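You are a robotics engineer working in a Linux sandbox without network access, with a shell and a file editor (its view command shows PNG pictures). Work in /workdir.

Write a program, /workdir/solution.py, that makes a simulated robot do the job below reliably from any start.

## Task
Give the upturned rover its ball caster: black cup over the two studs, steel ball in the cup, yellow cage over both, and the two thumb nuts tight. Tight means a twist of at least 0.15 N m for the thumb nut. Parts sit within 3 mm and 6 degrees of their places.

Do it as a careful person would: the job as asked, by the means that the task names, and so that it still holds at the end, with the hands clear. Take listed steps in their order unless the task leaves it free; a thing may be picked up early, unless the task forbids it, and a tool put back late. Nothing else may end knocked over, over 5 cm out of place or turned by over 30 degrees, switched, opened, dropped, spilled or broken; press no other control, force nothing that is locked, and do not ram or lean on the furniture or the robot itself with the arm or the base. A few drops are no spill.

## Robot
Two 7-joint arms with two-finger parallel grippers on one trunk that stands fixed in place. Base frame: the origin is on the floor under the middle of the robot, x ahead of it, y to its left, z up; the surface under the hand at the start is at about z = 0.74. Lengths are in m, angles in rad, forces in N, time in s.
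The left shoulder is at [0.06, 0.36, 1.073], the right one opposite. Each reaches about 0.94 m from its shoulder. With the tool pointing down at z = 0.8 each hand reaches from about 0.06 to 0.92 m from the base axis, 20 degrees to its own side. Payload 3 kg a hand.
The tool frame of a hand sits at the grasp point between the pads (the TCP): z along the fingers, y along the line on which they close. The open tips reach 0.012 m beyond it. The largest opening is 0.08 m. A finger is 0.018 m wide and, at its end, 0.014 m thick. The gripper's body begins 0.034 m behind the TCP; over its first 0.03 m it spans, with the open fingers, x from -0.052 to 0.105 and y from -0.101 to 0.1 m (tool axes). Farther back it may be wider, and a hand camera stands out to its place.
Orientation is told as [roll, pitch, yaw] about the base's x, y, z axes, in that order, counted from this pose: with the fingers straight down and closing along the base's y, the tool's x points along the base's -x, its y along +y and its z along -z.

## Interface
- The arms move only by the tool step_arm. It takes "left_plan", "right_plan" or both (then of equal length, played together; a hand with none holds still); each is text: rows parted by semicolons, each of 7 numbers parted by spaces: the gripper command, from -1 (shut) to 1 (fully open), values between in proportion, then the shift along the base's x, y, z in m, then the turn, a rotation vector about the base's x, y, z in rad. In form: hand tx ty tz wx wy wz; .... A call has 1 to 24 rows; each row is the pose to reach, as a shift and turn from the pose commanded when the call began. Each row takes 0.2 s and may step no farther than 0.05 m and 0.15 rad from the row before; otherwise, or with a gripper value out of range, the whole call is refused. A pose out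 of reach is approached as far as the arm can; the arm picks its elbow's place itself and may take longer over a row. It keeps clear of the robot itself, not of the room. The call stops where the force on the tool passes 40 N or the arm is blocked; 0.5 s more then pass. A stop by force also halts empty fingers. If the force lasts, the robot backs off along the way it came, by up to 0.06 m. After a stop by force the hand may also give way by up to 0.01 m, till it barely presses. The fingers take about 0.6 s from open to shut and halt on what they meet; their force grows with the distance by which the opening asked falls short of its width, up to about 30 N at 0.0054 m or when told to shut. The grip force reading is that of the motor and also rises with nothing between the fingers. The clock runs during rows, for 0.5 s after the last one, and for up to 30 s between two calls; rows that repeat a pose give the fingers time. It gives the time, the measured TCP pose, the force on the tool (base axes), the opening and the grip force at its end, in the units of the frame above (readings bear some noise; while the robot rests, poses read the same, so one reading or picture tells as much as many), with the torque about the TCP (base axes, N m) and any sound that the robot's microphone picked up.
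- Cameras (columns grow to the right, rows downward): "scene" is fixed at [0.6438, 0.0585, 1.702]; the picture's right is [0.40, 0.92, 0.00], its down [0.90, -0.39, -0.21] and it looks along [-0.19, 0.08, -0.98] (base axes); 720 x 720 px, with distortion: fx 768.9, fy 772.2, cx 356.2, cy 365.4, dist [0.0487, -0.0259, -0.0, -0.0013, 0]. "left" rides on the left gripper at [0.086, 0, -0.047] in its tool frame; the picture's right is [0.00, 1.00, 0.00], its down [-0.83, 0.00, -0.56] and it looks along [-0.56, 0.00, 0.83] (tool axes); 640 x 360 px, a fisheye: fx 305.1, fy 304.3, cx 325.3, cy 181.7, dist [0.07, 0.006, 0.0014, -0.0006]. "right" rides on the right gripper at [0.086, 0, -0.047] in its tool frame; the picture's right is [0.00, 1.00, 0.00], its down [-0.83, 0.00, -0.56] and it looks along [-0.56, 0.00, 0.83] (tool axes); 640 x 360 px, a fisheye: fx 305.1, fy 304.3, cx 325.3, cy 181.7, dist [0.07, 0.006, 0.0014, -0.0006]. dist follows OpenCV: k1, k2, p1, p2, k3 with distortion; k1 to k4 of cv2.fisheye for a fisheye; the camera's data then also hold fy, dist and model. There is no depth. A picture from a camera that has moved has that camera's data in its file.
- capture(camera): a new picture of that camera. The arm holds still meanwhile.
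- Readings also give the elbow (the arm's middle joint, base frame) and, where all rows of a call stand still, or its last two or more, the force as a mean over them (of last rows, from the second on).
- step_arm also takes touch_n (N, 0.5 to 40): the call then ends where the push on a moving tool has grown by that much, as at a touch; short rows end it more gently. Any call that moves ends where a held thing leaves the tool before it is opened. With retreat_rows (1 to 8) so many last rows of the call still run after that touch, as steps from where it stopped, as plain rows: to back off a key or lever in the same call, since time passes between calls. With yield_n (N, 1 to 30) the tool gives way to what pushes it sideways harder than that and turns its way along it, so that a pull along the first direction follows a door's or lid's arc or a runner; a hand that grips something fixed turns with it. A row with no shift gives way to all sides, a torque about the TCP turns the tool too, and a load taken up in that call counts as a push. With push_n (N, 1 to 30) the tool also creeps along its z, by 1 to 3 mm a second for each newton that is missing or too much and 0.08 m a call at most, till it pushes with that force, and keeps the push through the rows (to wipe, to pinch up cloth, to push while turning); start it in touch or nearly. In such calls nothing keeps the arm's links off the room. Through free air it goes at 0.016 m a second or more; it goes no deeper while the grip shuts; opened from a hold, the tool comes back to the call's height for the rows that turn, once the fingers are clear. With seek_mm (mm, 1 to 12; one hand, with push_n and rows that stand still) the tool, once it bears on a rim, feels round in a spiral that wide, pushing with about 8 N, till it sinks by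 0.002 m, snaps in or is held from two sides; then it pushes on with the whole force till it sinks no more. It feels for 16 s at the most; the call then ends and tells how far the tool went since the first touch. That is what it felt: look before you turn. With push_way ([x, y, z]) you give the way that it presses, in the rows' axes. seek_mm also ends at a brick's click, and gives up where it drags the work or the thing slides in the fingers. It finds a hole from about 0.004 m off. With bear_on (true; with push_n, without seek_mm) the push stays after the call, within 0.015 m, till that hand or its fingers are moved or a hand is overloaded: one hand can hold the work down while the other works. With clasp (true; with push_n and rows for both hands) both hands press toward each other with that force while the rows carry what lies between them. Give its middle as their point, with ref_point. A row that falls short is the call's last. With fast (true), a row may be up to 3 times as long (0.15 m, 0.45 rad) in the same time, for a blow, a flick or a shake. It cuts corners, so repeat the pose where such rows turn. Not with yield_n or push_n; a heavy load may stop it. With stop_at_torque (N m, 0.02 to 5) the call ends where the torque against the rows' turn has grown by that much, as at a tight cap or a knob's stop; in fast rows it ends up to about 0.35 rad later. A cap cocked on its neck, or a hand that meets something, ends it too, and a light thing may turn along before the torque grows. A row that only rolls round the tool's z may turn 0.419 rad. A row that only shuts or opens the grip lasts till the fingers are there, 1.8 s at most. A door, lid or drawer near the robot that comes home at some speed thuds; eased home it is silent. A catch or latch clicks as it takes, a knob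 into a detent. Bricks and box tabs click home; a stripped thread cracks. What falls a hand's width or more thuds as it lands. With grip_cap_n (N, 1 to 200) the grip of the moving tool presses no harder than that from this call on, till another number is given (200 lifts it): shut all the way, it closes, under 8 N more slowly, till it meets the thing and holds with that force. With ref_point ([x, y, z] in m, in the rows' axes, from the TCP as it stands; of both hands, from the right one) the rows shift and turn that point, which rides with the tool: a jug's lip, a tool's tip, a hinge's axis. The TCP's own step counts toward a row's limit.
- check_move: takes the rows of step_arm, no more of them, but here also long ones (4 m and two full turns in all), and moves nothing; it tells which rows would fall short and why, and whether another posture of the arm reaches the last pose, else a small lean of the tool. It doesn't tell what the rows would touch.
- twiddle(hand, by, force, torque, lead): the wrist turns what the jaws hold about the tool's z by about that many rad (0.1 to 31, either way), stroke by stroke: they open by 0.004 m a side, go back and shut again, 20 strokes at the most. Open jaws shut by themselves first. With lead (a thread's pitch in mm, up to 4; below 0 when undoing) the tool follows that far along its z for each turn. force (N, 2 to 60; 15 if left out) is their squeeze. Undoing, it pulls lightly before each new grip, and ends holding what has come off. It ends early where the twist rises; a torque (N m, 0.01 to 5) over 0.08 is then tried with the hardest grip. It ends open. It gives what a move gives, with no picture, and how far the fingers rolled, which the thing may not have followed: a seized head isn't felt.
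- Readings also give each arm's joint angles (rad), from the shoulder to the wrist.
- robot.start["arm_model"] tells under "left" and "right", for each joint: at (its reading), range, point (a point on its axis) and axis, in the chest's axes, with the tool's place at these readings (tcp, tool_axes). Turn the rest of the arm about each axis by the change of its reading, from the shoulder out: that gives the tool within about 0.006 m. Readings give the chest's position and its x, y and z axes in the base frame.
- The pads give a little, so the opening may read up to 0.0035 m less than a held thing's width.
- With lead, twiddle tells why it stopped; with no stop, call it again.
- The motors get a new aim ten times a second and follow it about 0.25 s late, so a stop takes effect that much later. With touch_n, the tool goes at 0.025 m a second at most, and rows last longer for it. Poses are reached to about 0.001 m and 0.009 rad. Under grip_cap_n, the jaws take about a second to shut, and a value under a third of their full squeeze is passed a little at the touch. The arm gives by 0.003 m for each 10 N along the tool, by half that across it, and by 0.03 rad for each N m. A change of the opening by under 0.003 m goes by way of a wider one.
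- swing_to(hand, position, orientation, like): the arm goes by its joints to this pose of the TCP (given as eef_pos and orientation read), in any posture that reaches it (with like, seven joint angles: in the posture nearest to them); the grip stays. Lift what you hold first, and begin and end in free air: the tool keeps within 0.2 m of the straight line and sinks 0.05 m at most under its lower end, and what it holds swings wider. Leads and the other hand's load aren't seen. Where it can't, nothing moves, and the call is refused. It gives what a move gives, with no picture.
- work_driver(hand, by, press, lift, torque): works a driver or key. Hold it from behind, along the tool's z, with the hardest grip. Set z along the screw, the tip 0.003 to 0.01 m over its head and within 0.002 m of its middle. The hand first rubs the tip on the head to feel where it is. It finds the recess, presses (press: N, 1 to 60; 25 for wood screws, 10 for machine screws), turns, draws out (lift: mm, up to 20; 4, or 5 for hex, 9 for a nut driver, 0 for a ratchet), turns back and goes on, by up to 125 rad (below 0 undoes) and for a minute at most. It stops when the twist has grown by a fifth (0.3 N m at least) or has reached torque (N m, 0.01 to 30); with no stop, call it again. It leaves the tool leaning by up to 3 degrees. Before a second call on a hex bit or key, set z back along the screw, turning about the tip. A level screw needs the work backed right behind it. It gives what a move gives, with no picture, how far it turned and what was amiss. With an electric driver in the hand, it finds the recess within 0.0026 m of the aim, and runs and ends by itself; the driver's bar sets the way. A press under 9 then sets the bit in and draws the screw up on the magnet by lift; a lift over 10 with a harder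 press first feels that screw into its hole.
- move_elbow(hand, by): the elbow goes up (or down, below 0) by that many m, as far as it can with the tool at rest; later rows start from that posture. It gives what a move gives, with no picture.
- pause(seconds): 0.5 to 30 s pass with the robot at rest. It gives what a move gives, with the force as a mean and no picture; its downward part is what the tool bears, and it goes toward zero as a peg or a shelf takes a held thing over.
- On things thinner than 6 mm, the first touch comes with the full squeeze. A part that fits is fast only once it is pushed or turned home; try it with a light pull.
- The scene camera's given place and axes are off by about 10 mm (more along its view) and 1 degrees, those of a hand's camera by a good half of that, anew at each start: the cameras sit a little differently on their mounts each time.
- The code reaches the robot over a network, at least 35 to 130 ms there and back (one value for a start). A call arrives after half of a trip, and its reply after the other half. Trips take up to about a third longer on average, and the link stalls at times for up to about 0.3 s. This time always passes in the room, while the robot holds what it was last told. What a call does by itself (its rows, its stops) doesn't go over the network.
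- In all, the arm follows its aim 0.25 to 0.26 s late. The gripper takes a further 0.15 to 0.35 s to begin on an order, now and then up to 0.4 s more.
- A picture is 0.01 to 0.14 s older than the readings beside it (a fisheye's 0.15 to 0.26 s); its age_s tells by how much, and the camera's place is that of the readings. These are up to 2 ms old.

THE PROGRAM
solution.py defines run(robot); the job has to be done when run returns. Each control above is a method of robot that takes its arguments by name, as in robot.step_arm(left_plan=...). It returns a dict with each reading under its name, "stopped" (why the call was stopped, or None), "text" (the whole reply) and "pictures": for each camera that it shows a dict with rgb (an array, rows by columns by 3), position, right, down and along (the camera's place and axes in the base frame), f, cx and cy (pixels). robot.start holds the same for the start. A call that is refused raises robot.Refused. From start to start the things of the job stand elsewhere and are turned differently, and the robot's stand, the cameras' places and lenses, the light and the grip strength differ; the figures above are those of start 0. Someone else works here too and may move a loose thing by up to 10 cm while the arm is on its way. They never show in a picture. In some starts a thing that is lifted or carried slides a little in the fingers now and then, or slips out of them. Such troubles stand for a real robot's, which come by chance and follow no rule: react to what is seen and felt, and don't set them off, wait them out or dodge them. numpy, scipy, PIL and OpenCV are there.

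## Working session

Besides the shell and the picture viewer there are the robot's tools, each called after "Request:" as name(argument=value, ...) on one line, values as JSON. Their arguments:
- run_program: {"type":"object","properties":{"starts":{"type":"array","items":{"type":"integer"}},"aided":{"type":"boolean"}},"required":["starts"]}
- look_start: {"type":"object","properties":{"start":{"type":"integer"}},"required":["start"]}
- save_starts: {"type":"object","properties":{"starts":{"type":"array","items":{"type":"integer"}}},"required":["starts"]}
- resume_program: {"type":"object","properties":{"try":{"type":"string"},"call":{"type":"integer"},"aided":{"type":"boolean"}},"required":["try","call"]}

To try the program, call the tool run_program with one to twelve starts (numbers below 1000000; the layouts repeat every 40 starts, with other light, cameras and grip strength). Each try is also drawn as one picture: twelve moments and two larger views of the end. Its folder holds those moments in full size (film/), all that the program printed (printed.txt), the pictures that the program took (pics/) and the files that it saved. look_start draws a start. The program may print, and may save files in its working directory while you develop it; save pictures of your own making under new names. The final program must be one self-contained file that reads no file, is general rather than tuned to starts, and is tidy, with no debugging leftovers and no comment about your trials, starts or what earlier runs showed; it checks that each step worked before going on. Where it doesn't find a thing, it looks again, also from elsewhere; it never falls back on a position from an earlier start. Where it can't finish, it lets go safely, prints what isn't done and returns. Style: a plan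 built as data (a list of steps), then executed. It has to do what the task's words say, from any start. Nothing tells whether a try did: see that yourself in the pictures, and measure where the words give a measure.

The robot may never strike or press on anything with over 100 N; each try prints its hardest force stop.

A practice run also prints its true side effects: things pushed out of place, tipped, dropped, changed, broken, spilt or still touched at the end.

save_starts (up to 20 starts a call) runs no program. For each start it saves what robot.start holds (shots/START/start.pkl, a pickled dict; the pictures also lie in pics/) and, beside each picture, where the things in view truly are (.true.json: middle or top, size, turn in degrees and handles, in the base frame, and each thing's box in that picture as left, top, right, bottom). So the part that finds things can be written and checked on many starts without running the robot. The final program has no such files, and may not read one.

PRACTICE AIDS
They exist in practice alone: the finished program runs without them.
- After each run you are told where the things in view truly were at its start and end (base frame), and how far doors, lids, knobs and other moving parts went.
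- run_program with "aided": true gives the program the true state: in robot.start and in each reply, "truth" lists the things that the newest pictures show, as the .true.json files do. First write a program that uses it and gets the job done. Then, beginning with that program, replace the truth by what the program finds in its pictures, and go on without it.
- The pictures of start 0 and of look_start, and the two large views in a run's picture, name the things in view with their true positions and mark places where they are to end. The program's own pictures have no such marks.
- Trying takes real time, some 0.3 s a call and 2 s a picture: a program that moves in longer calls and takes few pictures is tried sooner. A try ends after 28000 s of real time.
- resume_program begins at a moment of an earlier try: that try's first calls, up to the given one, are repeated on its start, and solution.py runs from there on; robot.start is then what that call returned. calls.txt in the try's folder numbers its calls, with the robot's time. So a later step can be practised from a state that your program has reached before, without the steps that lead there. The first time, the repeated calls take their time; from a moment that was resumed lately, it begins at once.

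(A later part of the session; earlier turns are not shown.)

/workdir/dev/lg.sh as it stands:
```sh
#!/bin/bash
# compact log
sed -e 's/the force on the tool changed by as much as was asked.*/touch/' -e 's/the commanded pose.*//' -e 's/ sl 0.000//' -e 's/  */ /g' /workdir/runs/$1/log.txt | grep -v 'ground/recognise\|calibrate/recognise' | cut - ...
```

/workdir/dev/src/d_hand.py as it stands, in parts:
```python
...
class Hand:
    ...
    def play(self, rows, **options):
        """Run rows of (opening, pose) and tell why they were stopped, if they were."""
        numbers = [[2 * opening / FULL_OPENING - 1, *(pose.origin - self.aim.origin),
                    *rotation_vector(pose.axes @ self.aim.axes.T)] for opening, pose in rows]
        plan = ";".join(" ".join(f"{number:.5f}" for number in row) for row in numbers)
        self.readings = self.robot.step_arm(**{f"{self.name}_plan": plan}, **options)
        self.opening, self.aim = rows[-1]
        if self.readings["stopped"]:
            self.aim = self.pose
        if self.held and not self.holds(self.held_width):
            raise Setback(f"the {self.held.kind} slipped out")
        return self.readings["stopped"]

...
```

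Request:
run_program(starts=[141,140,144,145,146,147,148,149,150,151,152,153])

```text
start 141: the program ran to its end; ended at 675 s after 365 calls; force stops 0; side effects: none; picture: runs/041_start141/film.png
truly, at the start (base frame, m): upturned rover middle [0.634, -0.087, 0.787], turned -89.0 degrees; caster cup middle [0.567, 0.294, 0.757], turned -29.0 degrees; steel ball middle [0.545, 0.137, 0.758], turned 108.0 degrees; caster cage middle [0.713, 0.25, 0.758], turned -88.0 degrees; thumb nut middle [0.499, -0.058, 0.746], turned -93.0 degrees; thumb nut middle [0.627, 0.186, 0.751], turned 61.0 degrees; caster parts board middle [0.573, 0.225, 0.745], turned -88.0 degrees; forty-tooth gear middle [0.78, 0.129, 0.747], turned -126.0 degrees; fifteen-hole beam middle [0.778, 0.284, 0.749], turned -88.0 degrees; twenty-four-tooth gear middle [0.78, 0.07, 0.747], turned -50.0 degrees; gears tray middle [0.81, 0.07, 0.76], turned -90.0 degrees; eleven-hole beam middle [0.806, 0.29, 0.749], turned -91.0 degrees; thirty-six-tooth gear middle [0.78, 0.011, 0.747], turned -78.0 degrees; memory stick middle [0.734, 0.384, 0.744], turned -70.0 degrees; beams tray middle [0.82, 0.29, 0.76], turned -90.0 degrees; twenty-tooth gear middle [0.84, 0.129, 0.747], turned -111.0 degrees
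truly, at the end (base frame, m): upturned rover middle [0.633, -0.089, 0.787], turned -88.0 degrees; caster cup middle [0.577, -0.091, 0.802], turned -88.0 degrees; steel ball middle [0.577, -0.091, 0.822], turned 97.0 degrees; caster cage middle [0.578, -0.091, 0.814], turned -88.0 degrees; thumb nut middle [0.576, -0.039, 0.808], turned -22.0 degrees; thumb nut middle [0.579, -0.143, 0.808], turned 115.0 degrees; main mouse middle [0.616, 0.574, 0.761], turned -48.0 degrees; hard mouse pad middle [0.587, 0.593, 0.741], turned -87.0 degrees; caster parts board middle [0.573, 0.225, 0.745], turned -88.0 degrees; main mouse main button middle [0.627, 0.603, 0.767], slid to -0.0 (shut 0.0, open 0.001); main mouse wheel middle [0.637, 0.593, 0.767], turned to -0.0 degrees (shut 0.0, open 360.0); main mouse second button middle [0.646, 0.581, 0.767], slid to -0.0 (shut 0.0, open 0.001)
truly, parts that move: eject button slides from 0 (shut) to 2 (open) mm: -0 at the start, -0 to -0 on the way, -0 at the end; main mouse main button slides from 0 (shut) to 1 (open) mm: -0 at the start, -0 to -0 on the way, -0 at the end; main mouse wheel turns from 0 (shut) to 360 (open) degrees: -0 at the start, -0 to -0 on the way, -0 at the end; main mouse second button slides from 0 (shut) to 1 (open) mm: -0 at the start, -0 to -0 on the way, -0 at the end; tower power button slides from 0 (shut) to 2 (open) mm: -0 at the start, -0 to -0 on the way, -0 at the end; top drawer slides from 0 (shut) to 380 (open) mm: 0 at the start, 0 to 0 on the way, 0 at the end; generator crank turns from 0 (shut) to 360 (open) degrees: -0 at the start, -0 to -0 on the way, -0 at the end
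  the first nut holds against 0.32 N m, 0.0 mm above the cage
  the second nut holds against 0.27 N m, 0.0 mm above the cage
The caster is fitted and both nuts are tight.

start 140: the program ran to its end; ended at 756 s after 436 calls; force stops 0; side effects: none; picture: runs/041_start140/film.png
truly, at the start (base frame, m): upturned rover middle [0.778, -0.176, 0.787], turned -80.0 degrees; caster cup middle [0.817, 0.163, 0.757], turned -84.0 degrees; steel ball middle [0.638, 0.135, 0.753], turned -71.0 degrees; caster cage middle [0.723, 0.178, 0.763], turned -84.0 degrees; thumb nut middle [0.638, -0.103, 0.746], turned 85.0 degrees; thumb nut middle [0.623, 0.209, 0.746], turned 164.0 degrees; caster parts board middle [0.774, 0.118, 0.745], turned -84.0 degrees; memory stick middle [0.884, 0.334, 0.744], turned -70.0 degrees; main mouse middle [0.766, 0.524, 0.761], turned -48.0 degrees
truly, at the end (base frame, m): upturned rover middle [0.775, -0.175, 0.787], turned -82.0 degrees; caster cup middle [0.719, -0.183, 0.802], turned -82.0 degrees; steel ball middle [0.719, -0.183, 0.822], turned -152.0 degrees; caster cage middle [0.72, -0.183, 0.814], turned -82.0 degrees; thumb nut middle [0.712, -0.131, 0.808], turned -152.0 degrees; thumb nut middle [0.727, -0.234, 0.808], turned 87.0 degrees
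truly, parts that move: main mouse second button slides from 0 (shut) to 1 (open) mm: -0 at the start, -0 to -0 on the way, -0 at the end; main mouse wheel turns from 0 (shut) to 360 (open) degrees: -0 at the start, -0 to -0 on the way, -0 at the end; main mouse main button slides from 0 (shut) to 1 (open) mm: -0 at the start, -0 to -0 on the way, -0 at the end
  the first nut holds against 0.31 N m, 0.1 mm above the cage
  the second nut holds against 0.29 N m, 0.1 mm above the cage
The caster is fitted and both nuts are tight.

start 144: the program ran to its end; ended at 729 s after 413 calls; force stops 0; side effects: none; picture: runs/041_start144/film.png
truly, at the start (base frame, m): upturned rover middle [0.687, -0.133, 0.787], turned 177.0 degrees; caster cup middle [0.738, 0.25, 0.757], turned -90.0 degrees; steel ball middle [0.82, 0.203, 0.753], turned 105.0 degrees; caster cage middle [0.646, 0.233, 0.763], turned 91.0 degrees; thumb nut middle [0.585, 0.185, 0.746], turned 11.0 degrees; thumb nut middle [0.622, -0.004, 0.746], turned -126.0 degrees; caster parts board middle [0.69, 0.21, 0.745], turned -90.0 degrees
truly, at the end (base frame, m): upturned rover middle [0.685, -0.147, 0.787], turned 179.0 degrees; caster cup middle [0.686, -0.09, 0.802], turned -1.0 degrees; steel ball middle [0.686, -0.09, 0.822], turned 28.0 degrees; caster cage middle [0.686, -0.091, 0.814], turned 179.0 degrees; thumb nut middle [0.738, -0.092, 0.808], turned -12.0 degrees; thumb nut middle [0.634, -0.089, 0.808], turned -136.0 degrees
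truly, parts that move: main mouse second button slides from 0 (shut) to 1 (open) mm: -0 at the start, -0 to -0 on the way, -0 at the end; main mouse wheel turns from 0 (shut) to 360 (open) degrees: -0 at the start, -0 to -0 on the way, -0 at the end; main mouse main button slides from 0 (shut) to 1 (open) mm: -0 at the start, -0 to -0 on the way, -0 at the end; top drawer slides from 0 (shut) to 380 (open) mm: 0 at the start, 0 to 0 on the way, 0 at the end; generator crank turns from 0 (shut) to 360 (open) degrees: -0 at the start, -0 to -0 on the way, -0 at the end
  the nut is not where it was
  the nut slipped out
  the hand touched something beside the nut; choosing another grasp
  the first nut holds against 0.26 N m, 0.0 mm above the cage
  the second nut holds against 0.27 N m, 0.1 mm above the cage
The caster is fitted and both nuts are tight.

start 145: the program ran to its end; ended at 548 s after 328 calls; force stops 0; side effects: none; picture: runs/041_start145/film.png
truly, at the start (base frame, m): upturned rover middle [0.676, -0.033, 0.787], turned -82.0 degrees; caster cup middle [0.659, 0.325, 0.757], turned -92.0 degrees; steel ball middle [0.541, 0.062, 0.753], turned -101.0 degrees; caster cage middle [0.569, 0.328, 0.763], turned -92.0 degrees; thumb nut middle [0.739, 0.324, 0.746], turned 74.0 degrees; thumb nut middle [0.542, 0.224, 0.751], turned 9.0 degrees; nine-hole beam middle [0.81, -0.26, 0.745], turned -28.0 degrees; caster parts board middle [0.61, 0.287, 0.745], turned -92.0 degrees; model wheel middle [0.844, -0.1, 0.755], turned -58.0 degrees; wheels tray middle [0.87, -0.1, 0.76], turned -90.0 degrees; model wheel middle [0.896, -0.16, 0.755], turned -62.0 degrees; thirty-six-tooth gear middle [0.84, -0.34, 0.743],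 turned -90.0 degrees; model wheel middle [0.896, -0.04, 0.755], turned -52.0 degrees
truly, at the end (base frame, m): upturned rover middle [0.675, -0.031, 0.787], turned -83.0 degrees; caster cup middle [0.62, -0.038, 0.802], turned -83.0 degrees; steel ball middle [0.62, -0.038, 0.822], turned -95.0 degrees; caster cage middle [0.62, -0.038, 0.814], turned -83.0 degrees; thumb nut middle [0.625, -0.089, 0.808], turned 3.0 degrees; thumb nut middle [0.613, 0.014, 0.808], turned -108.0 degrees; caster parts board middle [0.61, 0.287, 0.745], turned -92.0 degrees
truly, parts that move: main mouse second button slides from 0 (shut) to 1 (open) mm: -0 at the start, -0 to -0 on the way, -0 at the end; main mouse wheel turns from 0 (shut) to 360 (open) degrees: -0 at the start, -0 to -0 on the way, -0 at the end; main mouse main button slides from 0 (shut) to 1 (open) mm: -0 at the start, -0 to -0 on the way, -0 at the end; tower power button slides from 0 (shut) to 2 (open) mm: -0 at the start, -0 to -0 on the way, -0 at the end
  the first nut holds against 0.42 N m, 0.2 mm above the cage
  the second nut holds against 0.25 N m, 0.0 mm above the cage
The caster is fitted and both nuts are tight.

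start 146: the program ran to its end; ended at 610 s after 343 calls; force stops 0; side effects: none; picture: runs/041_start146/film.png
truly, at the start (base frame, m): upturned rover middle [0.686, -0.122, 0.787], turned 144.0 degrees; caster cup middle [0.71, 0.212, 0.757], turned -107.0 degrees; steel ball middle [0.749, 0.04, 0.753], turned -39.0 degrees; caster cage middle [0.633, 0.252, 0.763], turned -90.0 degrees; thumb nut middle [0.815, 0.321, 0.746], turned -161.0 degrees; thumb nut middle [0.655, 0.111, 0.751], turned 35.0 degrees; caster parts board middle [0.674, 0.212, 0.745], turned -90.0 degrees; memory stick middle [0.834, 0.384, 0.744], turned -70.0 degrees; fifteen-hole beam middle [0.878, 0.284, 0.749], turned -88.0 degrees; forty-tooth gear middle [0.88, 0.129, 0.747], turned -126.0 degrees; twenty-four-tooth gear middle [0.88, 0.07, 0.747], turned -50.0 degrees; nine-hole beam middle [0.86, -0.31, 0.745], turned -28.0 degrees
truly, at the end (base frame, m): upturned rover middle [0.685, -0.122, 0.787], turned 144.0 degrees; caster cup middle [0.718, -0.076, 0.802], turned 144.0 degrees; steel ball middle [0.718, -0.076, 0.822], turned -75.0 degrees; caster cage middle [0.718, -0.076, 0.814], turned -36.0 degrees; thumb nut middle [0.676, -0.046, 0.808], turned 169.0 degrees; thumb nut middle [0.76, -0.107, 0.808], turned 69.0 degrees
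truly, parts that move: main mouse second button slides from 0 (shut) to 1 (open) mm: -0 at the start, -0 to -0 on the way, -0 at the end; tower power button slides from 0 (shut) to 2 (open) mm: -0 at the start, -0 to -0 on the way, -0 at the end; main mouse wheel turns from 0 (shut) to 360 (open) degrees: -0 at the start, -0 to -0 on the way, -0 at the end; main mouse main button slides from 0 (shut) to 1 (open) mm: -0 at the start, -0 to -0 on the way, -0 at the end
  the first nut holds against 0.25 N m, 0.1 mm above the cage
  the hand touched something beside the nut; choosing another grasp
  the second nut holds against 0.27 N m, -0.0 mm above the cage
The caster is fitted and both nuts are tight.

start 147: the program ran to its end; ended at 851 s after 475 calls; force stops 0; side effects: none; picture: runs/041_start147/film.png
truly, at the start (base frame, m): upturned rover middle [0.745, -0.125, 0.787], turned -162.0 degrees; caster cup middle [0.816, 0.236, 0.757], turned -85.0 degrees; steel ball middle [0.791, 0.109, 0.758], turned 105.0 degrees; caster cage middle [0.726, 0.228, 0.763], turned -85.0 degrees; thumb nut middle [0.628, 0.105, 0.746], turned 25.0 degrees; thumb nut middle [0.631, 0.019, 0.746], turned -108.0 degrees; caster parts board middle [0.772, 0.192, 0.745], turned -85.0 degrees; eject button middle [0.891, 0.521, 1.014], slid to -0.0 (shut 0.0, open 0.002); memory stick middle [0.884, 0.384, 0.744], turned -70.0 degrees; fifteen-hole beam middle [0.928, 0.284, 0.749], turned -88.0 degrees
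truly, at the end (base frame, m): upturned rover middle [0.745, -0.125, 0.787], turned -162.0 degrees; caster cup middle [0.728, -0.072, 0.802], turned -161.0 degrees; steel ball middle [0.728, -0.072, 0.822], turned -161.0 degrees; caster cage middle [0.727, -0.072, 0.814], turned -161.0 degrees; thumb nut middle [0.678, -0.088, 0.808], turned 21.0 degrees; thumb nut middle [0.776, -0.055, 0.808], turned -96.0 degrees
truly, parts that move: eject button slides from 0 (shut) to 2 (open) mm: -0 at the start, -0 to -0 on the way, -0 at the end; main mouse second button slides from 0 (shut) to 1 (open) mm: -0 at the start, -0 to -0 on the way, -0 at the end; main mouse wheel turns from 0 (shut) to 360 (open) degrees: -0 at the start, -0 to -0 on the way, -0 at the end; main mouse main button slides from 0 (shut) to 1 (open) mm: -0 at the start, -0 to -0 on the way, -0 at the end
  the cup is not where it was
  the cup does not show in its place
  the first nut holds against 0.30 N m, 0.1 mm above the cage
  the second nut holds against 0.32 N m, 0.0 mm above the cage
The caster is fitted and both nuts are tight.

start 148: the program ran to its end; ended at 691 s after 409 calls; force stops 0; side effects: none; picture: runs/041_start148/film.png
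truly, at the start (base frame, m): upturned rover middle [0.775, -0.052, 0.787], turned -98.0 degrees; caster cup middle [0.761, 0.271, 0.757], turned -89.0 degrees; steel ball middle [0.859, 0.204, 0.753], turned -5.0 degrees; caster cage middle [0.671, 0.269, 0.763], turned -89.0 degrees; thumb nut middle [0.752, 0.16, 0.751], turned -168.0 degrees; thumb nut middle [0.644, -0.026, 0.746], turned -12.0 degrees; eject button middle [0.891, 0.521, 1.014], slid to -0.0 (shut 0.0, open 0.002); caster parts board middle [0.714, 0.23, 0.745], turned -89.0 degrees; programming lead plug middle [0.881, 0.619, 0.968], turned -90.0 degrees; disc tray middle [0.958, 0.582, 1.036], slid to 0.0 (shut 0.0, open 0.14); main mouse middle [0.766, 0.574, 0.761], turned -48.0 degrees; memory stick middle [0.884, 0.384, 0.744], turned -70.0 degrees; tower power button middle [0.891, 0.58, 0.854], slid to -0.0 (shut 0.0, open 0.002); main mouse second button middle [0.796, 0.581, 0.767], slid to -0.0 (shut 0.0, open 0.001); main mouse main button middle [0.776, 0.603, 0.767], slid to -0.0 (shut 0.0, open 0.001); hard mouse pad middle [0.737, 0.593, 0.741], turned -87.0 degrees
truly, at the end (base frame, m): upturned rover middle [0.776, -0.05, 0.787], turned -99.0 degrees; caster cup middle [0.721, -0.042, 0.802], turned -98.0 degrees; steel ball middle [0.721, -0.042, 0.822], turned 2.0 degrees; caster cage middle [0.721, -0.042, 0.814], turned -98.0 degrees; thumb nut middle [0.728, 0.01, 0.808], turned 151.0 degrees; thumb nut middle [0.713, -0.093, 0.808], turned 106.0 degrees
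truly, parts that move: eject button slides from 0 (shut) to 2 (open) mm: -0 at the start, -0 to -0 on the way, -0 at the end; disc tray slides from 0 (shut) to 140 (open) mm: 0 at the start, 0 to 0 on the way, 0 at the end; tower power button slides from 0 (shut) to 2 (open) mm: -0 at the start, -0 to -0 on the way, -0 at the end; main mouse second button slides from 0 (shut) to 1 (open) mm: -0 at the start, -0 to -0 on the way, -0 at the end; main mouse main button slides from 0 (shut) to 1 (open) mm: -0 at the start, -0 to -0 on the way, -0 at the end; main mouse wheel turns from 0 (shut) to 360 (open) degrees: -0 at the start, -0 to -0 on the way, -0 at the end
  the nut is not where it was
  the first nut holds against 0.25 N m, 0.2 mm above the cage
  the second nut holds against 0.23 N m, 0.1 mm above the cage
The caster is fitted and both nuts are tight.

start 149: the program ran to its end; ended at 606 s after 340 calls; force stops 0; side effects: none; picture: runs/041_start149/film.png
truly, at the start (base frame, m): upturned rover middle [0.669, -0.022, 0.787], turned -98.0 degrees; caster cup middle [0.69, 0.294, 0.757], turned -101.0 degrees; steel ball middle [0.523, 0.3, 0.753], turned 86.0 degrees; caster cage middle [0.626, 0.3, 0.763], turned -93.0 degrees; thumb nut middle [0.538, 0.086, 0.746], turned 112.0 degrees; thumb nut middle [0.533, 0.033, 0.746], turned -44.0 degrees; caster parts board middle [0.665, 0.258, 0.745], turned -93.0 degrees; model wheel middle [0.844, -0.1, 0.755], turned -58.0 degrees; nine-hole beam middle [0.81, -0.26, 0.745], turned -28.0 degrees; wheels tray middle [0.87, -0.1, 0.76], turned -90.0 degrees; memory stick middle [0.784, 0.434, 0.744], turned -70.0 degrees; programming lead plug middle [0.781, 0.669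, 0.968], turned -90.0 degrees; thirty-six-tooth gear middle [0.83, 0.061, 0.747], turned -78.0 degrees; model wheel middle [0.896, -0.16, 0.755], turned -62.0 degrees; model wheel middle [0.896, -0.04, 0.755], turned -52.0 degrees; main mouse middle [0.666, 0.624, 0.761], turned -48.0 degrees
truly, at the end (base frame, m): upturned rover middle [0.668, -0.02, 0.787], turned -100.0 degrees; caster cup middle [0.613, -0.011, 0.802], turned -100.0 degrees; steel ball middle [0.613, -0.011, 0.822], turned 32.0 degrees; caster cage middle [0.613, -0.011, 0.814], turned -100.0 degrees; thumb nut middle [0.622, 0.04, 0.808], turned 54.0 degrees; thumb nut middle [0.604, -0.062, 0.808], turned -61.0 degrees
truly, parts that move: main mouse second button slides from 0 (shut) to 1 (open) mm: -0 at the start, -0 to -0 on the way, -0 at the end; main mouse wheel turns from 0 (shut) to 360 (open) degrees: -0 at the start, -0 to -0 on the way, -0 at the end; main mouse main button slides from 0 (shut) to 1 (open) mm: -0 at the start, -0 to -0 on the way, -0 at the end
  the first nut holds against 0.28 N m, 0.1 mm above the cage
  the second nut holds against 0.29 N m, -0.2 mm above the cage
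The caster is fitted and both nuts are tight.

start 150: the program ran to its end; ended at 660 s after 387 calls; force stops 0; side effects: none; picture: runs/041_start150/film.png
truly, at the start (base frame, m): upturned rover middle [0.631, -0.11, 0.787], turned 98.0 degrees; caster cup middle [0.689, 0.23, 0.757], turned 105.0 degrees; steel ball middle [0.706, 0.034, 0.753], turned 34.0 degrees; caster cage middle [0.598, 0.25, 0.763], turned -90.0 degrees; thumb nut middle [0.765, 0.158, 0.746], turned 52.0 degrees; thumb nut middle [0.522, 0.186, 0.746], turned 147.0 degrees; caster parts board middle [0.64, 0.21, 0.745], turned -90.0 degrees; eject button middle [0.791, 0.521, 1.014], slid to -0.0 (shut 0.0, open 0.002); memory stick middle [0.784, 0.384, 0.744], turned -70.0 degrees; fifteen-hole beam middle [0.828, 0.284, 0.749], turned -88.0 degrees; eleven-hole beam middle [0.856, 0.29, 0.749], turned -91.0 degrees; programming lead plug middle [0.782, 0.619, 0.968], turned -90.0 degrees; beams tray middle [0.87, 0.29, 0.76], turned -90.0 degrees; disc tray middle [0.858, 0.582, 1.036], slid to 0.0 (shut 0.0, open 0.14); tower power button middle [0.791, 0.58, 0.854], slid to -0.0 (shut 0.0, open 0.002); forty-tooth gear middle [0.83, 0.129, 0.747], turned -126.0 degrees
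truly, at the end (base frame, m): upturned rover middle [0.631, -0.111, 0.787], turned 99.0 degrees; caster cup middle [0.686, -0.102, 0.802], turned 99.0 degrees; steel ball middle [0.686, -0.102, 0.822], turned -62.0 degrees; caster cage middle [0.686, -0.102, 0.814], turned -81.0 degrees; thumb nut middle [0.694, -0.154, 0.808], turned 42.0 degrees; thumb nut middle [0.678, -0.051, 0.808], turned 41.0 degrees
truly, parts that move: eject button slides from 0 (shut) to 2 (open) mm: -0 at the start, -0 to -0 on the way, -0 at the end; disc tray slides from 0 (shut) to 140 (open) mm: 0 at the start, 0 to 0 on the way, 0 at the end; tower power button slides from 0 (shut) to 2 (open) mm: -0 at the start, -0 to -0 on the way, -0 at the end; main mouse second button slides from 0 (shut) to 1 (open) mm: -0 at the start, -0 to -0 on the way, -0 at the end; main mouse wheel turns from 0 (shut) to 360 (open) degrees: -0 at the start, -0 to -0 on the way, -0 at the end; main mouse main button slides from 0 (shut) to 1 (open) mm: -0 at the start, -0 to -0 on the way, -0 at the end
  the cup stopped 15.1 mm from its seat; lining it up again
  the first nut holds against 0.30 N m, -0.1 mm above the cage
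  the second nut holds against 0.33 N m, -0.0 mm above the cage
The caster is fitted and both nuts are tight.

start 151: the program ran to its end; ended at 754 s after 427 calls; force stops 0; side effects: none; picture: runs/041_start151/film.png
truly, at the start (base frame, m): upturned rover middle [0.761, -0.17, 0.787], turned 3.0 degrees; caster cup middle [0.787, 0.212, 0.757], turned 115.0 degrees; steel ball middle [0.738, 0.01, 0.753], turned -13.0 degrees; caster cage middle [0.706, 0.216, 0.763], turned -90.0 degrees; thumb nut middle [0.681, -0.024, 0.746], turned -92.0 degrees; thumb nut middle [0.602, 0.013, 0.746], turned -40.0 degrees; caster parts board middle [0.748, 0.176, 0.745], turned -90.0 degrees
truly, at the end (base frame, m): upturned rover middle [0.763, -0.171, 0.787], turned 0.0 degrees; caster cup middle [0.764, -0.227, 0.802], turned -180.0 degrees; steel ball middle [0.764, -0.227, 0.822], turned 159.0 degrees; caster cage middle [0.763, -0.227, 0.814], turned 0.0 degrees; thumb nut middle [0.711, -0.227, 0.808], turned -56.0 degrees; thumb nut middle [0.815, -0.227, 0.808], turned 177.0 degrees
truly, parts that move: main mouse second button slides from 0 (shut) to 1 (open) mm: -0 at the start, -0 to -0 on the way, -0 at the end; main mouse wheel turns from 0 (shut) to 360 (open) degrees: -0 at the start, -0 to -0 on the way, -0 at the end; main mouse main button slides from 0 (shut) to 1 (open) mm: -0 at the start, -0 to -0 on the way, -0 at the end; tower power button slides from 0 (shut) to 2 (open) mm: -0 at the start, -0 to -0 on the way, -0 at the end
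  the first nut holds against 0.35 N m, 0.1 mm above the cage
  the second nut holds against 0.36 N m, -0.1 mm above the cage
The caster is fitted and both nuts are tight.

start 152: the program ran to its end; ended at 744 s after 427 calls; force stops 0; side effects: none; picture: runs/041_start152/film.png
truly, at the start (base frame, m): upturned rover middle [0.755, -0.169, 0.787], turned -157.0 degrees; caster cup middle [0.774, 0.189, 0.757], turned 85.0 degrees; steel ball middle [0.856, 0.123, 0.753], turned -82.0 degrees; caster cage middle [0.698, 0.2, 0.763], turned -90.0 degrees; thumb nut middle [0.646, -0.005, 0.746], turned 129.0 degrees; thumb nut middle [0.624, 0.186, 0.746], turned 151.0 degrees; eject button middle [0.891, 0.471, 1.014], slid to -0.0 (shut 0.0, open 0.002); caster parts board middle [0.74, 0.16, 0.745], turned -90.0 degrees; programming lead plug middle [0.882, 0.569, 0.968], turned -90.0 degrees; memory stick middle [0.884, 0.334, 0.744], turned -70.0 degrees; disc tray middle [0.958, 0.532, 1.036], slid to 0.0 (shut 0.0, open 0.14); main mouse middle [0.766, 0.524, 0.761], turned -48.0 degrees; tower power button middle [0.891, 0.53, 0.854], slid to -0.0 (shut 0.0, open 0.002); main mouse second button middle [0.796, 0.531, 0.767], slid to -0.0 (shut 0.0, open 0.001); main mouse main button middle [0.776, 0.553, 0.767], slid to -0.0 (shut 0.0, open 0.001); hard mouse pad middle [0.737, 0.543, 0.741], turned -87.0 degrees
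truly, at the end (base frame, m): upturned rover middle [0.753, -0.169, 0.787], turned -157.0 degrees; caster cup middle [0.732, -0.117, 0.802], turned -157.0 degrees; steel ball middle [0.732, -0.117, 0.822], turned 136.0 degrees; caster cage middle [0.732, -0.117, 0.814], turned -157.0 degrees; thumb nut middle [0.684, -0.138, 0.808], turned 167.0 degrees; thumb nut middle [0.779, -0.097, 0.808], turned 149.0 degrees
truly, parts that move: eject button slides from 0 (shut) to 2 (open) mm: -0 at the start, -0 to -0 on the way, -0 at the end; disc tray slides from 0 (shut) to 140 (open) mm: 0 at the start, 0 to 0 on the way, 0 at the end; tower power button slides from 0 (shut) to 2 (open) mm: -0 at the start, -0 to -0 on the way, -0 at the end; main mouse second button slides from 0 (shut) to 1 (open) mm: -0 at the start, -0 to -0 on the way, -0 at the end; main mouse main button slides from 0 (shut) to 1 (open) mm: -0 at the start, -0 to -0 on the way, -0 at the end; main mouse wheel turns from 0 (shut) to 360 (open) degrees: -0 at the start, -0 to -0 on the way, -0 at the end
  the nut slipped out
  the first nut holds against 0.30 N m, 0.0 mm above the cage
  the second nut holds against 0.32 N m, 0.0 mm above the cage
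The caster is fitted and both nuts are tight.

start 153: the program ran to its end; ended at 626 s after 359 calls; force stops 0; side effects: none; picture: runs/041_start153/film.png
truly, at the start (base frame, m): upturned rover middle [0.684, -0.134, 0.787], turned 163.0 degrees; caster cup middle [0.708, 0.25, 0.757], turned -95.0 degrees; steel ball middle [0.646, 0.023, 0.753], turned -81.0 degrees; caster cage middle [0.632, 0.255, 0.763], turned -90.0 degrees; thumb nut middle [0.801, 0.146, 0.746], turned 0.0 degrees; thumb nut middle [0.814, 0.258, 0.746], turned -16.0 degrees; caster parts board middle [0.674, 0.215, 0.745], turned -90.0 degrees
truly, at the end (base frame, m): upturned rover middle [0.684, -0.133, 0.787], turned 164.0 degrees; caster cup middle [0.7, -0.079, 0.802], turned 164.0 degrees; steel ball middle [0.7, -0.079, 0.822], turned -148.0 degrees; caster cage middle [0.699, -0.079, 0.814], turned 164.0 degrees; thumb nut middle [0.75, -0.093, 0.808], turned 54.0 degrees; thumb nut middle [0.65, -0.065, 0.808], turned -110.0 degrees
truly, parts that move: eject button slides from 0 (shut) to 2 (open) mm: -0 at the start, -0 to -0 on the way, -0 at the end; main mouse second button slides from 0 (shut) to 1 (open) mm: -0 at the start, -0 to -0 on the way, -0 at the end; main mouse wheel turns from 0 (shut) to 360 (open) degrees: -0 at the start, -0 to -0 on the way, -0 at the end; main mouse main button slides from 0 (shut) to 1 (open) mm: -0 at the start, -0 to -0 on the way, -0 at the end; tower power button slides from 0 (shut) to 2 (open) mm: -0 at the start, -0 to -0 on the way, -0 at the end
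  the first nut holds against 0.27 N m, -0.1 mm above the cage
  the second nut holds against 0.27 N m, -0.1 mm above the cage
The caster is fitted and both nuts are tight.
```

```bash
cd /workdir/dev; ./lg.sh 041_start147 220 | sed -n 8,48p; echo ======; ./lg.sh 041_start150 220 | sed -n 10,40p
```

```text
 fit recognise/recognise cup ['060l'] sup 0.93 at [0.8161 0.2348 0.7434] yaw 1.655 moved [ 0.6 -0.6 0.9]
 grasp #40 cup left cost 4.5 crowd 0.4 yaw -1.49 lean -0.00 direct False
 fit recognise/recognise cage ['063l'] sup 0.94 at [0.7282 0.2282 0.7409] yaw 1.655 moved [ 1.6 1. -1.6]
 fit recognise/recognise nut ['063l'] sup 0.75 at [0.6304 0.0181 0.7412] yaw -0.000 moved [ 0.1 0.3 -1.3]
 fit recognise/recognise nut ['063l'] sup 0.88 at [0.6279 0.1034 0.7415] yaw -0.000 moved [ 0.1 0. -1. ]
 set down at [0.6332 0.2047 0.7625]
 fit fetch/pick cup ['060l', '072l'] sup 0.83 at [0.8153 0.2354 0.7442] yaw 1.655 moved [-0.8 0.6 0.8]
 #57 t=89.3 ["stopped in row 10 (left hand): touch
 fit recognise/recognise cup ['101r'] sup 0.93 at [0.633 0.205 0.7397] yaw 1.576 moved [ 2.4 1.9 -2.8]
 fit recognise/recognise cage ['101r'] sup 0.78 at [0.7284 0.2282 0.7439] yaw 1.655 moved [ 0.4 -0.4 1.4]
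 fit recognise/recognise nut ['101r'] sup 0.75 at [0.6287 0.1044 0.7424] yaw -0.000 moved [-0.5 0.1 -0.1]
 grasp #63 cup left cost 9.5 crowd 0.0 yaw -0.26 lean -0.00 direct False
 fit recognise/recognise cage ['111l'] sup 0.92 at [0.7288 0.2271 0.741 ] yaw 1.654 moved [ 2.7 0.3 -1.5]
 fit recognise/recognise nut ['111l'] sup 0.72 at [0.6295 0.0185 0.7418] yaw -0.000 moved [-0.1 0.5 -0.7]
 fit recognise/recognise nut ['111l'] sup 0.75 at [0.6276 0.1032 0.7409] yaw -0.000 moved [ 0.4 0.1 -1.6]
 set down at None
 fit recognise/recognise cup ['120r'] sup 0.93 at [0.6332 0.205 0.7393] yaw 1.577 moved [ 2.6 1.9 -3.2]
 fit recognise/recognise cage ['120r'] sup 0.78 at [0.729 0.2285 0.7431] yaw 1.657 moved [ 1.4 -0.1 0.6]
 fit recognise/recognise nut ['120r'] sup 0.75 at [0.6287 0.1044 0.7425] yaw -0.000 moved [-0.5 -0. -0. ]
 fit recognise/recognise cage ['123r'] sup 0.83 at [0.7311 0.2294 0.7414] yaw 1.654 moved [ 2.5 1. -1.1]
 fit recognise/recognise nut ['123r'] sup 0.77 at [0.6324 0.0187 0.7418] yaw -0.000 moved [ 0.2 0. -0.7]
 fit recognise/recognise nut ['123r'] sup 0.77 at [0.6298 0.1042 0.7416] yaw -0.000 moved [ 0.5 0.1 -0.9]
 set down at [0.7381 0.0164 0.7642]
 fit close_fit/close_fit cup ['131r'] sup 0.16 at [0.6318 0.1943 0.7446] yaw 1.731 moved [ -1.4 -10.7 5.3]
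 fit fetch/pick cup ['120r', '131r'] sup 0.35 at [0.6307 0.2014 0.747 ] yaw 1.576 moved [-2.5 -3.6 7.7]
 the cup is not where it was
 fit recognise/recognise cup ['137r'] sup 0.94 at [0.6414 0.2429 0.7395] yaw 1.576 moved [ 2.4 3. -3. ]
 fit recognise/recognise cage ['137r'] sup 0.79 at [0.7288 0.2285 0.7436] yaw 1.656 moved [ 0.8 -0.4 1.1]
 fit recognise/recognise nut ['137r'] sup 0.75 at [0.6287 0.1045 0.7425] yaw 0.000 moved [-0.6 -0.2 0. ]
 grasp #84 cup left cost 5.9 crowd 0.2 yaw 0.01 lean -0.00 direct False
 fit recognise/recognise cage ['147l'] sup 0.92 at [0.7288 0.2268 0.7411] yaw 1.654 moved [ 2.9 0.3 -1.4]
 fit recognise/recognise nut ['147l'] sup 0.71 at [0.6294 0.0184 0.7418] yaw -0.000 moved [ 0.1 0.5 -0.7]
 fit recognise/recognise nut ['147l'] sup 0.65 at [0.6271 0.103 0.7411] yaw -0.000 moved [ 0.1 0.1 -1.4]
 set down at [0.63 0.2045 0.7625]
 fit fetch/pick cup ['137r', '155l'] sup 0.79 at [0.6395 0.2418 0.7391] yaw 1.575 moved [-1.9 -1.1 -0.5]
 #102 t=172.2 ["stopped in row 11 (left hand): touch
 fit recognise/recognise cup ['183r'] sup 0.95 at [0.6322 0.2043 0.7396] yaw 1.568 moved [ 1.6 1.5 -2.9]
 fit recognise/recognise cage ['183r'] sup 0.79 at [0.7292 0.2288 0.7432] yaw 1.656 moved [1.2 0. 0.7]
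 fit recognise/recognise nut ['183r'] sup 0.74 at [0.6288 0.1045 0.7422] yaw 0.000 moved [-0.6 -0. -0.3]
 grasp #108 cup left cost 9.5 crowd 0.0 yaw -0.26 lean 0.00 direct False
 fit recognise/recognise cage ['191l'] sup 0.91 at [0.7286 0.2271 0.7411] yaw 1.655 moved [ 2.7 0.3 -1.4]
======
 fit recognise/recognise nut ['059l'] sup 0.77 at [0.765 0.1576 0.7408] yaw -0.000 moved [ 0.5 -0.3 -1.7]
 grasp #40 cup left cost 0.2 crowd 0.0 yaw -1.31 lean -0.00 direct True
 fit fetch/pick cup ['059l', '068l'] sup 0.83 at [0.6885 0.23 0.7451] yaw 1.826 moved [-0.1 0.2 0.1]
 fit measure_grip/fit_in_hand cup ['079l'] sup 0.86 at [ 0.6837 -0.102 0.8596] yaw 1.698 sl 0.004 moved [-0.2 -0. 0.9]
 fit trim_rover/rover_in rover ['079l'] sup 0.81 at [ 0.6859 -0.1024 0.79 ] yaw 1.710 moved [0.2 0.7 0. ]
 #62 t=90.5 ["stopped in row 6 (left hand): touch
 #64 t=98.2 ['the left tool went since the first touch: [0.0031, -0.0023, -0.0093]', 'stopped in row 2 (left hand): it sank and bears again, or is held from two sides; 
 the cup stopped 15.1 mm from its seat; lining it up again
 fit measure_grip/fit_in_hand cup ['102l'] sup 0.88 at [ 0.6862 -0.1006 0.8607] yaw 1.621 sl 0.128 moved [-0.3 2.3 0.3]
 fit trim_rover/rover_in rover ['102l'] sup 0.84 at [ 0.6858 -0.1016 0.79 ] yaw 1.715 moved [-0.1 0.8 0. ]
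 fit measure_grip/fit_in_hand cup ['104l'] sup 0.90 at [ 0.6858 -0.1018 0.8606] yaw 1.715 sl 0.008 moved [ 0.1 -0.1 0.1]
 fit trim_rover/rover_in rover ['104l'] sup 0.85 at [ 0.6857 -0.1017 0.79 ] yaw 1.715 moved [-0.1 -0.1 -0. ]
 #75 t=112.4 ["stopped in row 17 (left hand): touch
 fit trim_rover/rover_in rover ['116l'] sup 0.83 at [ 0.6857 -0.1018 0.79 ] yaw 1.715 moved [-0. -0.1 -0. ]
 fit install/shows_in_place cup ['116l'] sup 0.85 at [ 0.6851 -0.1015 0.7902] yaw 1.716 sl 0.005 moved [-0.6 0.3 0.2]
== #79 t=116.1
put the ball in the cup
 fit fetch/rover_in rover ['119l'] sup 0.74 at [ 0.6852 -0.102 0.79 ] yaw 1.716 moved [-0.4 -0.1 0. ]
 fit recognise/recognise nut ['119l'] sup 0.87 at [0.7647 0.158 0.7404] yaw -0.000 moved [ 1. 0.6 -2.1]
 grasp #82 ball left cost 0.1 crowd 0.0 yaw -1.31 lean -0.00 direct True
 ball ['119l', '127l'] sup 0.46 at [0.7049 0.0343 0.741 ] moved [ 0.6 -0.6 -1.5] err []
 fit trim_rover/rover_in rover ['140l'] sup 0.90 at [ 0.6858 -0.1022 0.79 ] yaw 1.715 moved [ 0.2 -0.4 0. ]
 #105 t=152.1 ["stopped in row 8 (left hand): touch
 fit trim_rover/rover_in rover ['155l'] sup 0.90 at [ 0.6857 -0.1022 0.79 ] yaw 1.714 moved [-0.2 -0. 0. ]
== #109 t=155.4
put the cage over both
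 fit recognise/recognise cage ['162l'] sup 1.00 at [0.5978 0.2498 0.7449] yaw 1.572 moved [-0.2 0.1 2.4]
 fit recognise/recognise nut ['162l'] sup 0.75 at [0.5216 0.1858 0.741 ] yaw -0.000 moved [ 0.1 0.3 -1.5]
 grasp #113 cage left cost 0.2 crowd 0.0 yaw -1.57 lean -0.00 direct True
 fit fetch/pick cage ['162l', '171l'] sup 0.86 at [0.5978 0.2498 0.7453] yaw 1.572 moved [-0. -0. 0.4]
 fit measure_grip/fit_in_hand cage ['183l'] sup 0.99 at [ 0.6866 -0.1018 0.8547] yaw 1.713 sl 0.006 moved [-0.3 0.1 0.3]
```

```bash
cd /workdir/dev; ./lg.sh 041_start147 220 | sed -n 49,85p; grep -n "^#5[5-9] \|^#6[0-9] \|^#7[0-5] " ../runs/041_start150/calls_log.txt | sed -E 's/J=\[[^]]*\]//; s/E=\[[^]]*\]//; s/step_arm//; s/the force on the tool changed.*/touch/' | cut -c1-230
```

```text
 fit recognise/recognise nut ['191l'] sup 0.72 at [0.6295 0.0186 0.7418] yaw -0.000 moved [ 0.1 0.5 -0.7]
 fit recognise/recognise nut ['191l'] sup 0.75 at [0.6271 0.1031 0.7412] yaw -0.000 moved [-0. 0.1 -1.3]
 set down at None
 fit recognise/recognise cup ['200r'] sup 0.93 at [0.632 0.2045 0.74 ] yaw 1.569 moved [ 2.2 1.8 -2.5]
 fit recognise/recognise cage ['200r'] sup 0.77 at [0.7285 0.2285 0.744 ] yaw 1.656 moved [ 0.4 -0.4 1.5]
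 fit recognise/recognise nut ['200r'] sup 0.75 at [0.6287 0.1046 0.7425] yaw 0.000 moved [-0.6 -0.2 -0. ]
 fit recognise/recognise nut ['203r'] sup 0.75 at [0.6324 0.0187 0.7417] yaw -0.000 moved [ 0.4 0.1 -0.8]
 fit recognise/recognise nut ['203r'] sup 0.76 at [0.6294 0.104 0.7418] yaw 0.000 moved [ 0.1 0.1 -0.7]
 set down at [0.7378 0.0168 0.7642]
 fit fetch/pick cup ['200r', '211r'] sup 0.78 at [0.6321 0.2048 0.739 ] yaw 1.568 moved [ 0.1 0.3 -1. ]
 #133 t=229.7 ["stopped in row 11 (right hand): touch
 fit recognise/recognise cup ['236r'] sup 0.90 at [0.7388 0.0161 0.7399] yaw -0.008 moved [ 3.3 2.9 -2.6]
 fit fetch/rover_in rover ['236r'] sup 0.91 at [ 0.7285 -0.0714 0.79 ] yaw -2.834 moved [-0.6 1.2 -0. ]
 fit recognise/recognise cage ['236r'] sup 0.81 at [0.7315 0.2356 0.739 ] yaw 1.651 moved [ 2.7 6.3 -3.5]
 fit recognise/recognise nut ['236r'] sup 0.75 at [0.6327 0.0181 0.7422] yaw -0.000 moved [ 0.1 -0.9 -0.3]
 fit recognise/recognise nut ['236r'] sup 0.87 at [0.6299 0.1045 0.7402] yaw -0.000 moved [ 0.3 0.9 -2.3]
 fit fetch/pick cup ['236r', '244r'] sup 0.81 at [0.7388 0.0164 0.74 ] yaw -0.008 moved [0.1 0.3 0.1]
 fit measure_grip/fit_in_hand cup ['253r'] sup 0.91 at [ 0.7297 -0.0725 0.8593] yaw 0.306 sl 0.004 moved [ 1.4 0.2 -0.7]
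 fit trim_rover/rover_in rover ['253r'] sup 0.90 at [ 0.7293 -0.0722 0.79 ] yaw -2.838 moved [ 0.2 0.4 -0. ]
 #154 t=260.5 ["stopped in row 14 (right hand): touch
 fit trim_rover/rover_in rover ['268r'] sup 0.85 at [ 0.7293 -0.0724 0.79 ] yaw -2.839 moved [ 0. -0.2 -0. ]
 fit install/shows_in_place cup ['268r'] sup 0.73 at [ 0.7297 -0.0712 0.791 ] yaw -2.835 sl 0.115 moved [0.4 1.2 1. ]
 the cup does not show in its place
 fit trim_rover/rover_in rover ['274r'] sup 0.72 at [ 0.7287 -0.0717 0.79 ] yaw -2.834 moved [-0.7 0.7 -0. ]
 fit fell_into_place/shows_in_place cup ['274r'] sup 0.85 at [ 0.7299 -0.0722 0.7899] yaw -2.834 sl 0.014 moved [ 1.2 -0.5 -0.1]
== #165 t=274.1
put the ball in the cup
 fit fetch/rover_in rover ['282l'] sup 0.49 at [ 0.724 -0.0637 0.79 ] yaw -2.831 moved [-4.7 7.9 -0. ]
 fit recognise/recognise rover ['290r'] sup 0.87 at [ 0.7292 -0.0727 0.79 ] yaw -2.833 moved [-0.8 -1.7 0. ]
 grasp #173 ball right cost 3.1 crowd 0.7 yaw -2.88 lean 0.55 direct True
 ball ['282l', '302r'] sup 0.71 at [0.7918 0.1092 0.7445] moved [-0.9 2.8 2. ] err []
 fit trim_rover/rover_in rover ['320r'] sup 0.83 at [ 0.7285 -0.0714 0.79 ] yaw -2.835 moved [-0.7 1.3 0. ]
 #195 t=329.7 ["stopped in row 11 (right hand): touch
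 fit trim_rover/rover_in rover ['332r'] sup 0.86 at [ 0.7286 -0.0716 0.79 ] yaw -2.835 moved [ 0.1 -0.2 0. ]
== #199 t=332.8
put the cage over both
 fit recognise/recognise cage ['340l'] sup 0.99 at [0.7265 0.2268 0.7433] yaw 1.654 moved [-0.2 -0.1 0.8]
55:#55 t=83.0 pause {'seconds': 0.5} []
56:#56 t=83.8  {} left rows=1 p=[0.6864, -0.1028, 0.8382] o=[0.014, 0.0, -1.421] F=[0.1, 0.1, -0.2] T=[0.04, -0.02, 0.03] w=0.0294   []
57:#57 t=84.9 pause {'seconds': 0.5} []
58:#58 t=85.7  {} left rows=1 p=[0.6855, -0.103, 0.8387] o=[0.014, 0.0, -1.419] F=[0.0, 0.3, -0.1] T=[-0.03, 0.02, 0.01] w=0.0296   []
59:#59 t=86.8 pause {'seconds': 0.5} []
60:#60 t=87.6  {} left rows=1 p=[0.6856, -0.1025, 0.839] o=[0.009, 0.005, -1.426] F=[0.0, -0.4, 0.2] T=[0.02, 0.02, 0.02] w=0.0296   []
61:#61 t=88.7 pause {'seconds': 0.5} []
62:#62 t=90.5  {'touch_n': 4.0} left rows=17 p=[0.6863, -0.1025, 0.8342] o=[0.009, 0.005, -1.426] F=[0.2, 0.1, 0.6] T=[-0.02, 0.01, -0.01] w=0.0296   ["stopped in row 6 (left hand): touch
63:#63 t=93.5  {'push_n': 8} left rows=12 p=[0.6861, -0.103, 0.8341] o=[0.013, 0.003, -1.426] F=[1.0, -1.0, 7.6] T=[0.05, 0.0, -0.03] w=0.0296   []
64:#64 t=98.2  {'push_n': 8, 'seek_mm': 3} left rows=2 p=[0.6893, -0.1049, 0.8247] o=[0.009, 0.047, -1.412] F=[0.9, -2.9, 0.8] T=[-0.06, -0.04, 0.03] w=0.0296   ['the left tool went since the first touch: [0.0031, -0.0023, -0.0093
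65:#65 t=99.0  {} left rows=1 p=[0.6896, -0.1049, 0.8381] o=[0.01, 0.047, -1.412] F=[0.7, -2.5, 0.1] T=[-0.07, 0.0, 0.01] w=0.0296   []
66:#66 t=100.0  {} left rows=2 p=[0.6899, -0.1053, 0.8791] o=[0.008, 0.051, -1.412] F=[0.8, 0.5, -1.5] T=[-0.02, -0.05, 0.01] w=0.0296   []
67:#67 t=101.0  {} left rows=1 p=[0.6865, -0.1027, 0.8794] o=[0.007, 0.0, -1.428] F=[-0.5, -0.2, 0.3] T=[0.0, -0.01, 0.0] w=0.0296   []
68:#68 t=102.1 pause {'seconds': 0.5} []
69:#69 t=102.1 capture {'camera': 'left'} 
70:#70 t=103.3  {} left rows=2 p=[0.686, -0.1019, 0.8805] o=[-0.002, -0.122, -1.332] F=[0.1, 0.4, -0.8] T=[0.0, -0.03, 0.0] w=0.0296   []
71:#71 t=104.5 pause {'seconds': 0.5} []
72:#72 t=104.5 capture {'camera': 'left'} 
73:#73 t=107.1  {'touch_n': 4.0} left rows=9 p=[0.6856, -0.1015, 0.8384] o=[-0.002, -0.129, -1.334] F=[0.0, 0.7, -0.3] T=[-0.02, 0.0, -0.01] w=0.0296   []
74:#74 t=108.2 pause {'seconds': 0.5} []
75:#75 t=112.4  {'touch_n': 4.0} left rows=17 p=[0.6863, -0.1013, 0.8099] o=[-0.004, -0.129, -1.332] F=[0.2, -0.2, -0.7] T=[0.05, 0.01, 0.0] w=0.0296   ["stopped in row 17 (left hand): touch
```

```bash
cd /workdir/dev; ./lg.sh 041_start144 220 | grep -A32 "^put the first nut"; echo =====; ./lg.sh 041_start146 220 | grep -A16 "^put the second nut"
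```

```text
put the first nut on its stud
 fit recognise/recognise nut ['187r'] sup 0.78 at [ 0.6209 -0.0044 0.7419] yaw -0.000 moved [-0.3 -0.3 -0.6]
 fit fetch/rover_in rover ['187r'] sup 0.87 at [ 0.6899 -0.0773 0.79 ] yaw 3.081 moved [-0.9 -0.2 -0. ]
 fit recognise/recognise nut ['187r'] sup 0.99 at [0.5843 0.1845 0.7404] yaw -0.000 moved [ 0.1 1.8 -2.1]
 grasp #121 nut right cost 5.5 crowd 0.9 yaw 1.31 lean 0.40 direct False
 fit recognise/recognise nut ['190r'] sup 0.87 at [0.584 0.1835 0.7414] yaw -0.000 moved [-0.3 0.8 -1.1]
 set down at [0.6513 0.1253 0.7595]
 fit close_fit/close_fit nut ['198r'] sup 0.00 at [ 0.6209 -0.0044 0.7419] yaw -0.000 moved [0. 0. 0.]
 fit fetch/pick nut ['187r', '198r'] sup 0.00 at [ 0.6211 -0.0043 0.7414] yaw -0.000 moved [ 0.2 0.1 -0.5]
 the nut is not where it was
 fit recognise/recognise nut ['206r'] sup 0.89 at [0.7042 0.0407 0.741 ] yaw -0.000 moved [ 0.8 0.4 -1.5]
 fit recognise/recognise nut ['208r'] sup 0.87 at [0.7044 0.0408 0.7414] yaw -0.000 moved [ 0.2 0.1 -1.1]
 fit fetch/rover_in rover ['208r'] sup 0.89 at [ 0.6898 -0.0777 0.79 ] yaw 3.084 moved [-1. -0.5 -0. ]
 fit recognise/recognise nut ['208r'] sup 0.92 at [0.5843 0.1843 0.7402] yaw -0.000 moved [-0.1 1.5 -2.3]
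 grasp #137 nut right cost 1.1 crowd 0.9 yaw -1.05 lean -0.00 direct True
 fit fetch/pick nut ['208r', '217r'] sup 0.80 at [0.7051 0.0415 0.7397] yaw 0.000 moved [ 0.7 0.6 -1.7]
 #148 t=227.8 ['heard: thud', 'stopped in row 8 (right hand): the held thing left the tool; 
 the nut slipped out
 fit trim_rover/rover_in rover ['234r'] sup 0.80 at [ 0.6892 -0.0777 0.79 ] yaw 3.082 moved [-1.6 -0.6 -0. ]
 fit recognise/recognise nut ['243r'] sup 0.84 at [0.584 0.1842 0.741 ] yaw -0.000 moved [-0.2 -0. -1.5]
 fit tilted/fit_on_rim nut ['243r'] sup 0.64 at [0.5832 0.1888 0.7544] yaw -1.817 sl 1.571 moved [-1.1 4.6 11.9]
 grasp #161 nut right cost 4.0 crowd 3.8 yaw 2.09 lean -0.00 direct True
 fit fetch/pick nut ['243r', '252r'] sup 0.96 at [0.5844 0.1845 0.7402] yaw 0.000 moved [ 0.4 0.2 -0.8]
 #168 t=257.0 ["stopped in row 3 (right hand): touch
 the hand touched something beside the nut; choosing another grasp
 fit recognise/recognise nut ['262r'] sup 0.83 at [0.584 0.1839 0.7412] yaw 2.094 moved [-0.2 -0. -1.3]
 fit tilted/fit_on_rim nut ['262r'] sup 0.57 at [0.5852 0.1889 0.7537] yaw 1.223 sl 1.571 moved [ 1. 5. 11.2]
 grasp #172 nut right cost 4.0 crowd 3.8 yaw -0.00 lean -0.00 direct True
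 fit fetch/pick nut ['262r', '270r'] sup 0.82 at [0.5844 0.1848 0.7398] yaw 2.094 moved [ 0.4 0.8 -1.4]
 fit measure_grip/fit_in_hand nut ['282r'] sup 0.57 at [ 0.7412 -0.0806 0.8662] yaw -0.065 sl 0.006 moved [ 0.2 -0. 0.4]
 fit trim_rover/rover_in rover ['282r'] sup 0.77 at [ 0.6895 -0.0776 0.79 ] yaw 3.081 moved [ 0.4 0.2 -0. ]
 #195 t=296.7 ["stopped in row 8 (right hand): touch
== #197 t=299.4
=====
put the second nut on its stud
 fit recognise/recognise nut ['393l'] sup 0.79 at [0.8146 0.3215 0.7407] yaw -0.000 moved [ 0.6 -0.2 -1.8]
 grasp #232 nut left cost 0.6 crowd 0.4 yaw -1.31 lean -0.00 direct True
 fit fetch/pick nut ['393l', '401l'] sup 0.75 at [0.8148 0.3214 0.7407] yaw 0.000 moved [ 0.2 -0.1 0. ]
 #238 t=404.6 ["stopped in row 6 (left hand): touch
 the hand touched something beside the nut; choosing another grasp
 fit recognise/recognise nut ['409l'] sup 0.78 at [0.8151 0.3214 0.7408] yaw -1.309 moved [ 0.7 -0.2 -1.7]
 grasp #242 nut left cost 1.8 crowd 1.6 yaw -0.52 lean -0.00 direct True
 fit fetch/pick nut ['409l', '417l'] sup 0.78 at [0.8151 0.3215 0.741 ] yaw -1.309 moved [-0. 0.1 0.2]
 fit measure_grip/fit_in_hand nut ['429l'] sup 0.45 at [ 0.6744 -0.0458 0.8671] yaw -0.629 sl 0.002 moved [-0.2 0.8 1. ]
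 fit trim_rover/rover_in rover ['429l'] sup 0.80 at [ 0.7187 -0.0778 0.79 ] yaw 2.516 moved [ 0.6 -0.7 0. ]
 #265 t=442.2 ["stopped in row 8 (left hand): touch
== #267 t=444.9
tighten the second nut
 fit trim_rover/rover_in rover ['447l'] sup 0.79 at [ 0.7184 -0.0771 0.79 ] yaw 2.520 moved [-0.3 0.7 0. ]
 #339 t=602.5 ["stopped in row 10 (left hand): touch
 the second nut holds against 0.27 N m, -0.0 mm above the cage
```

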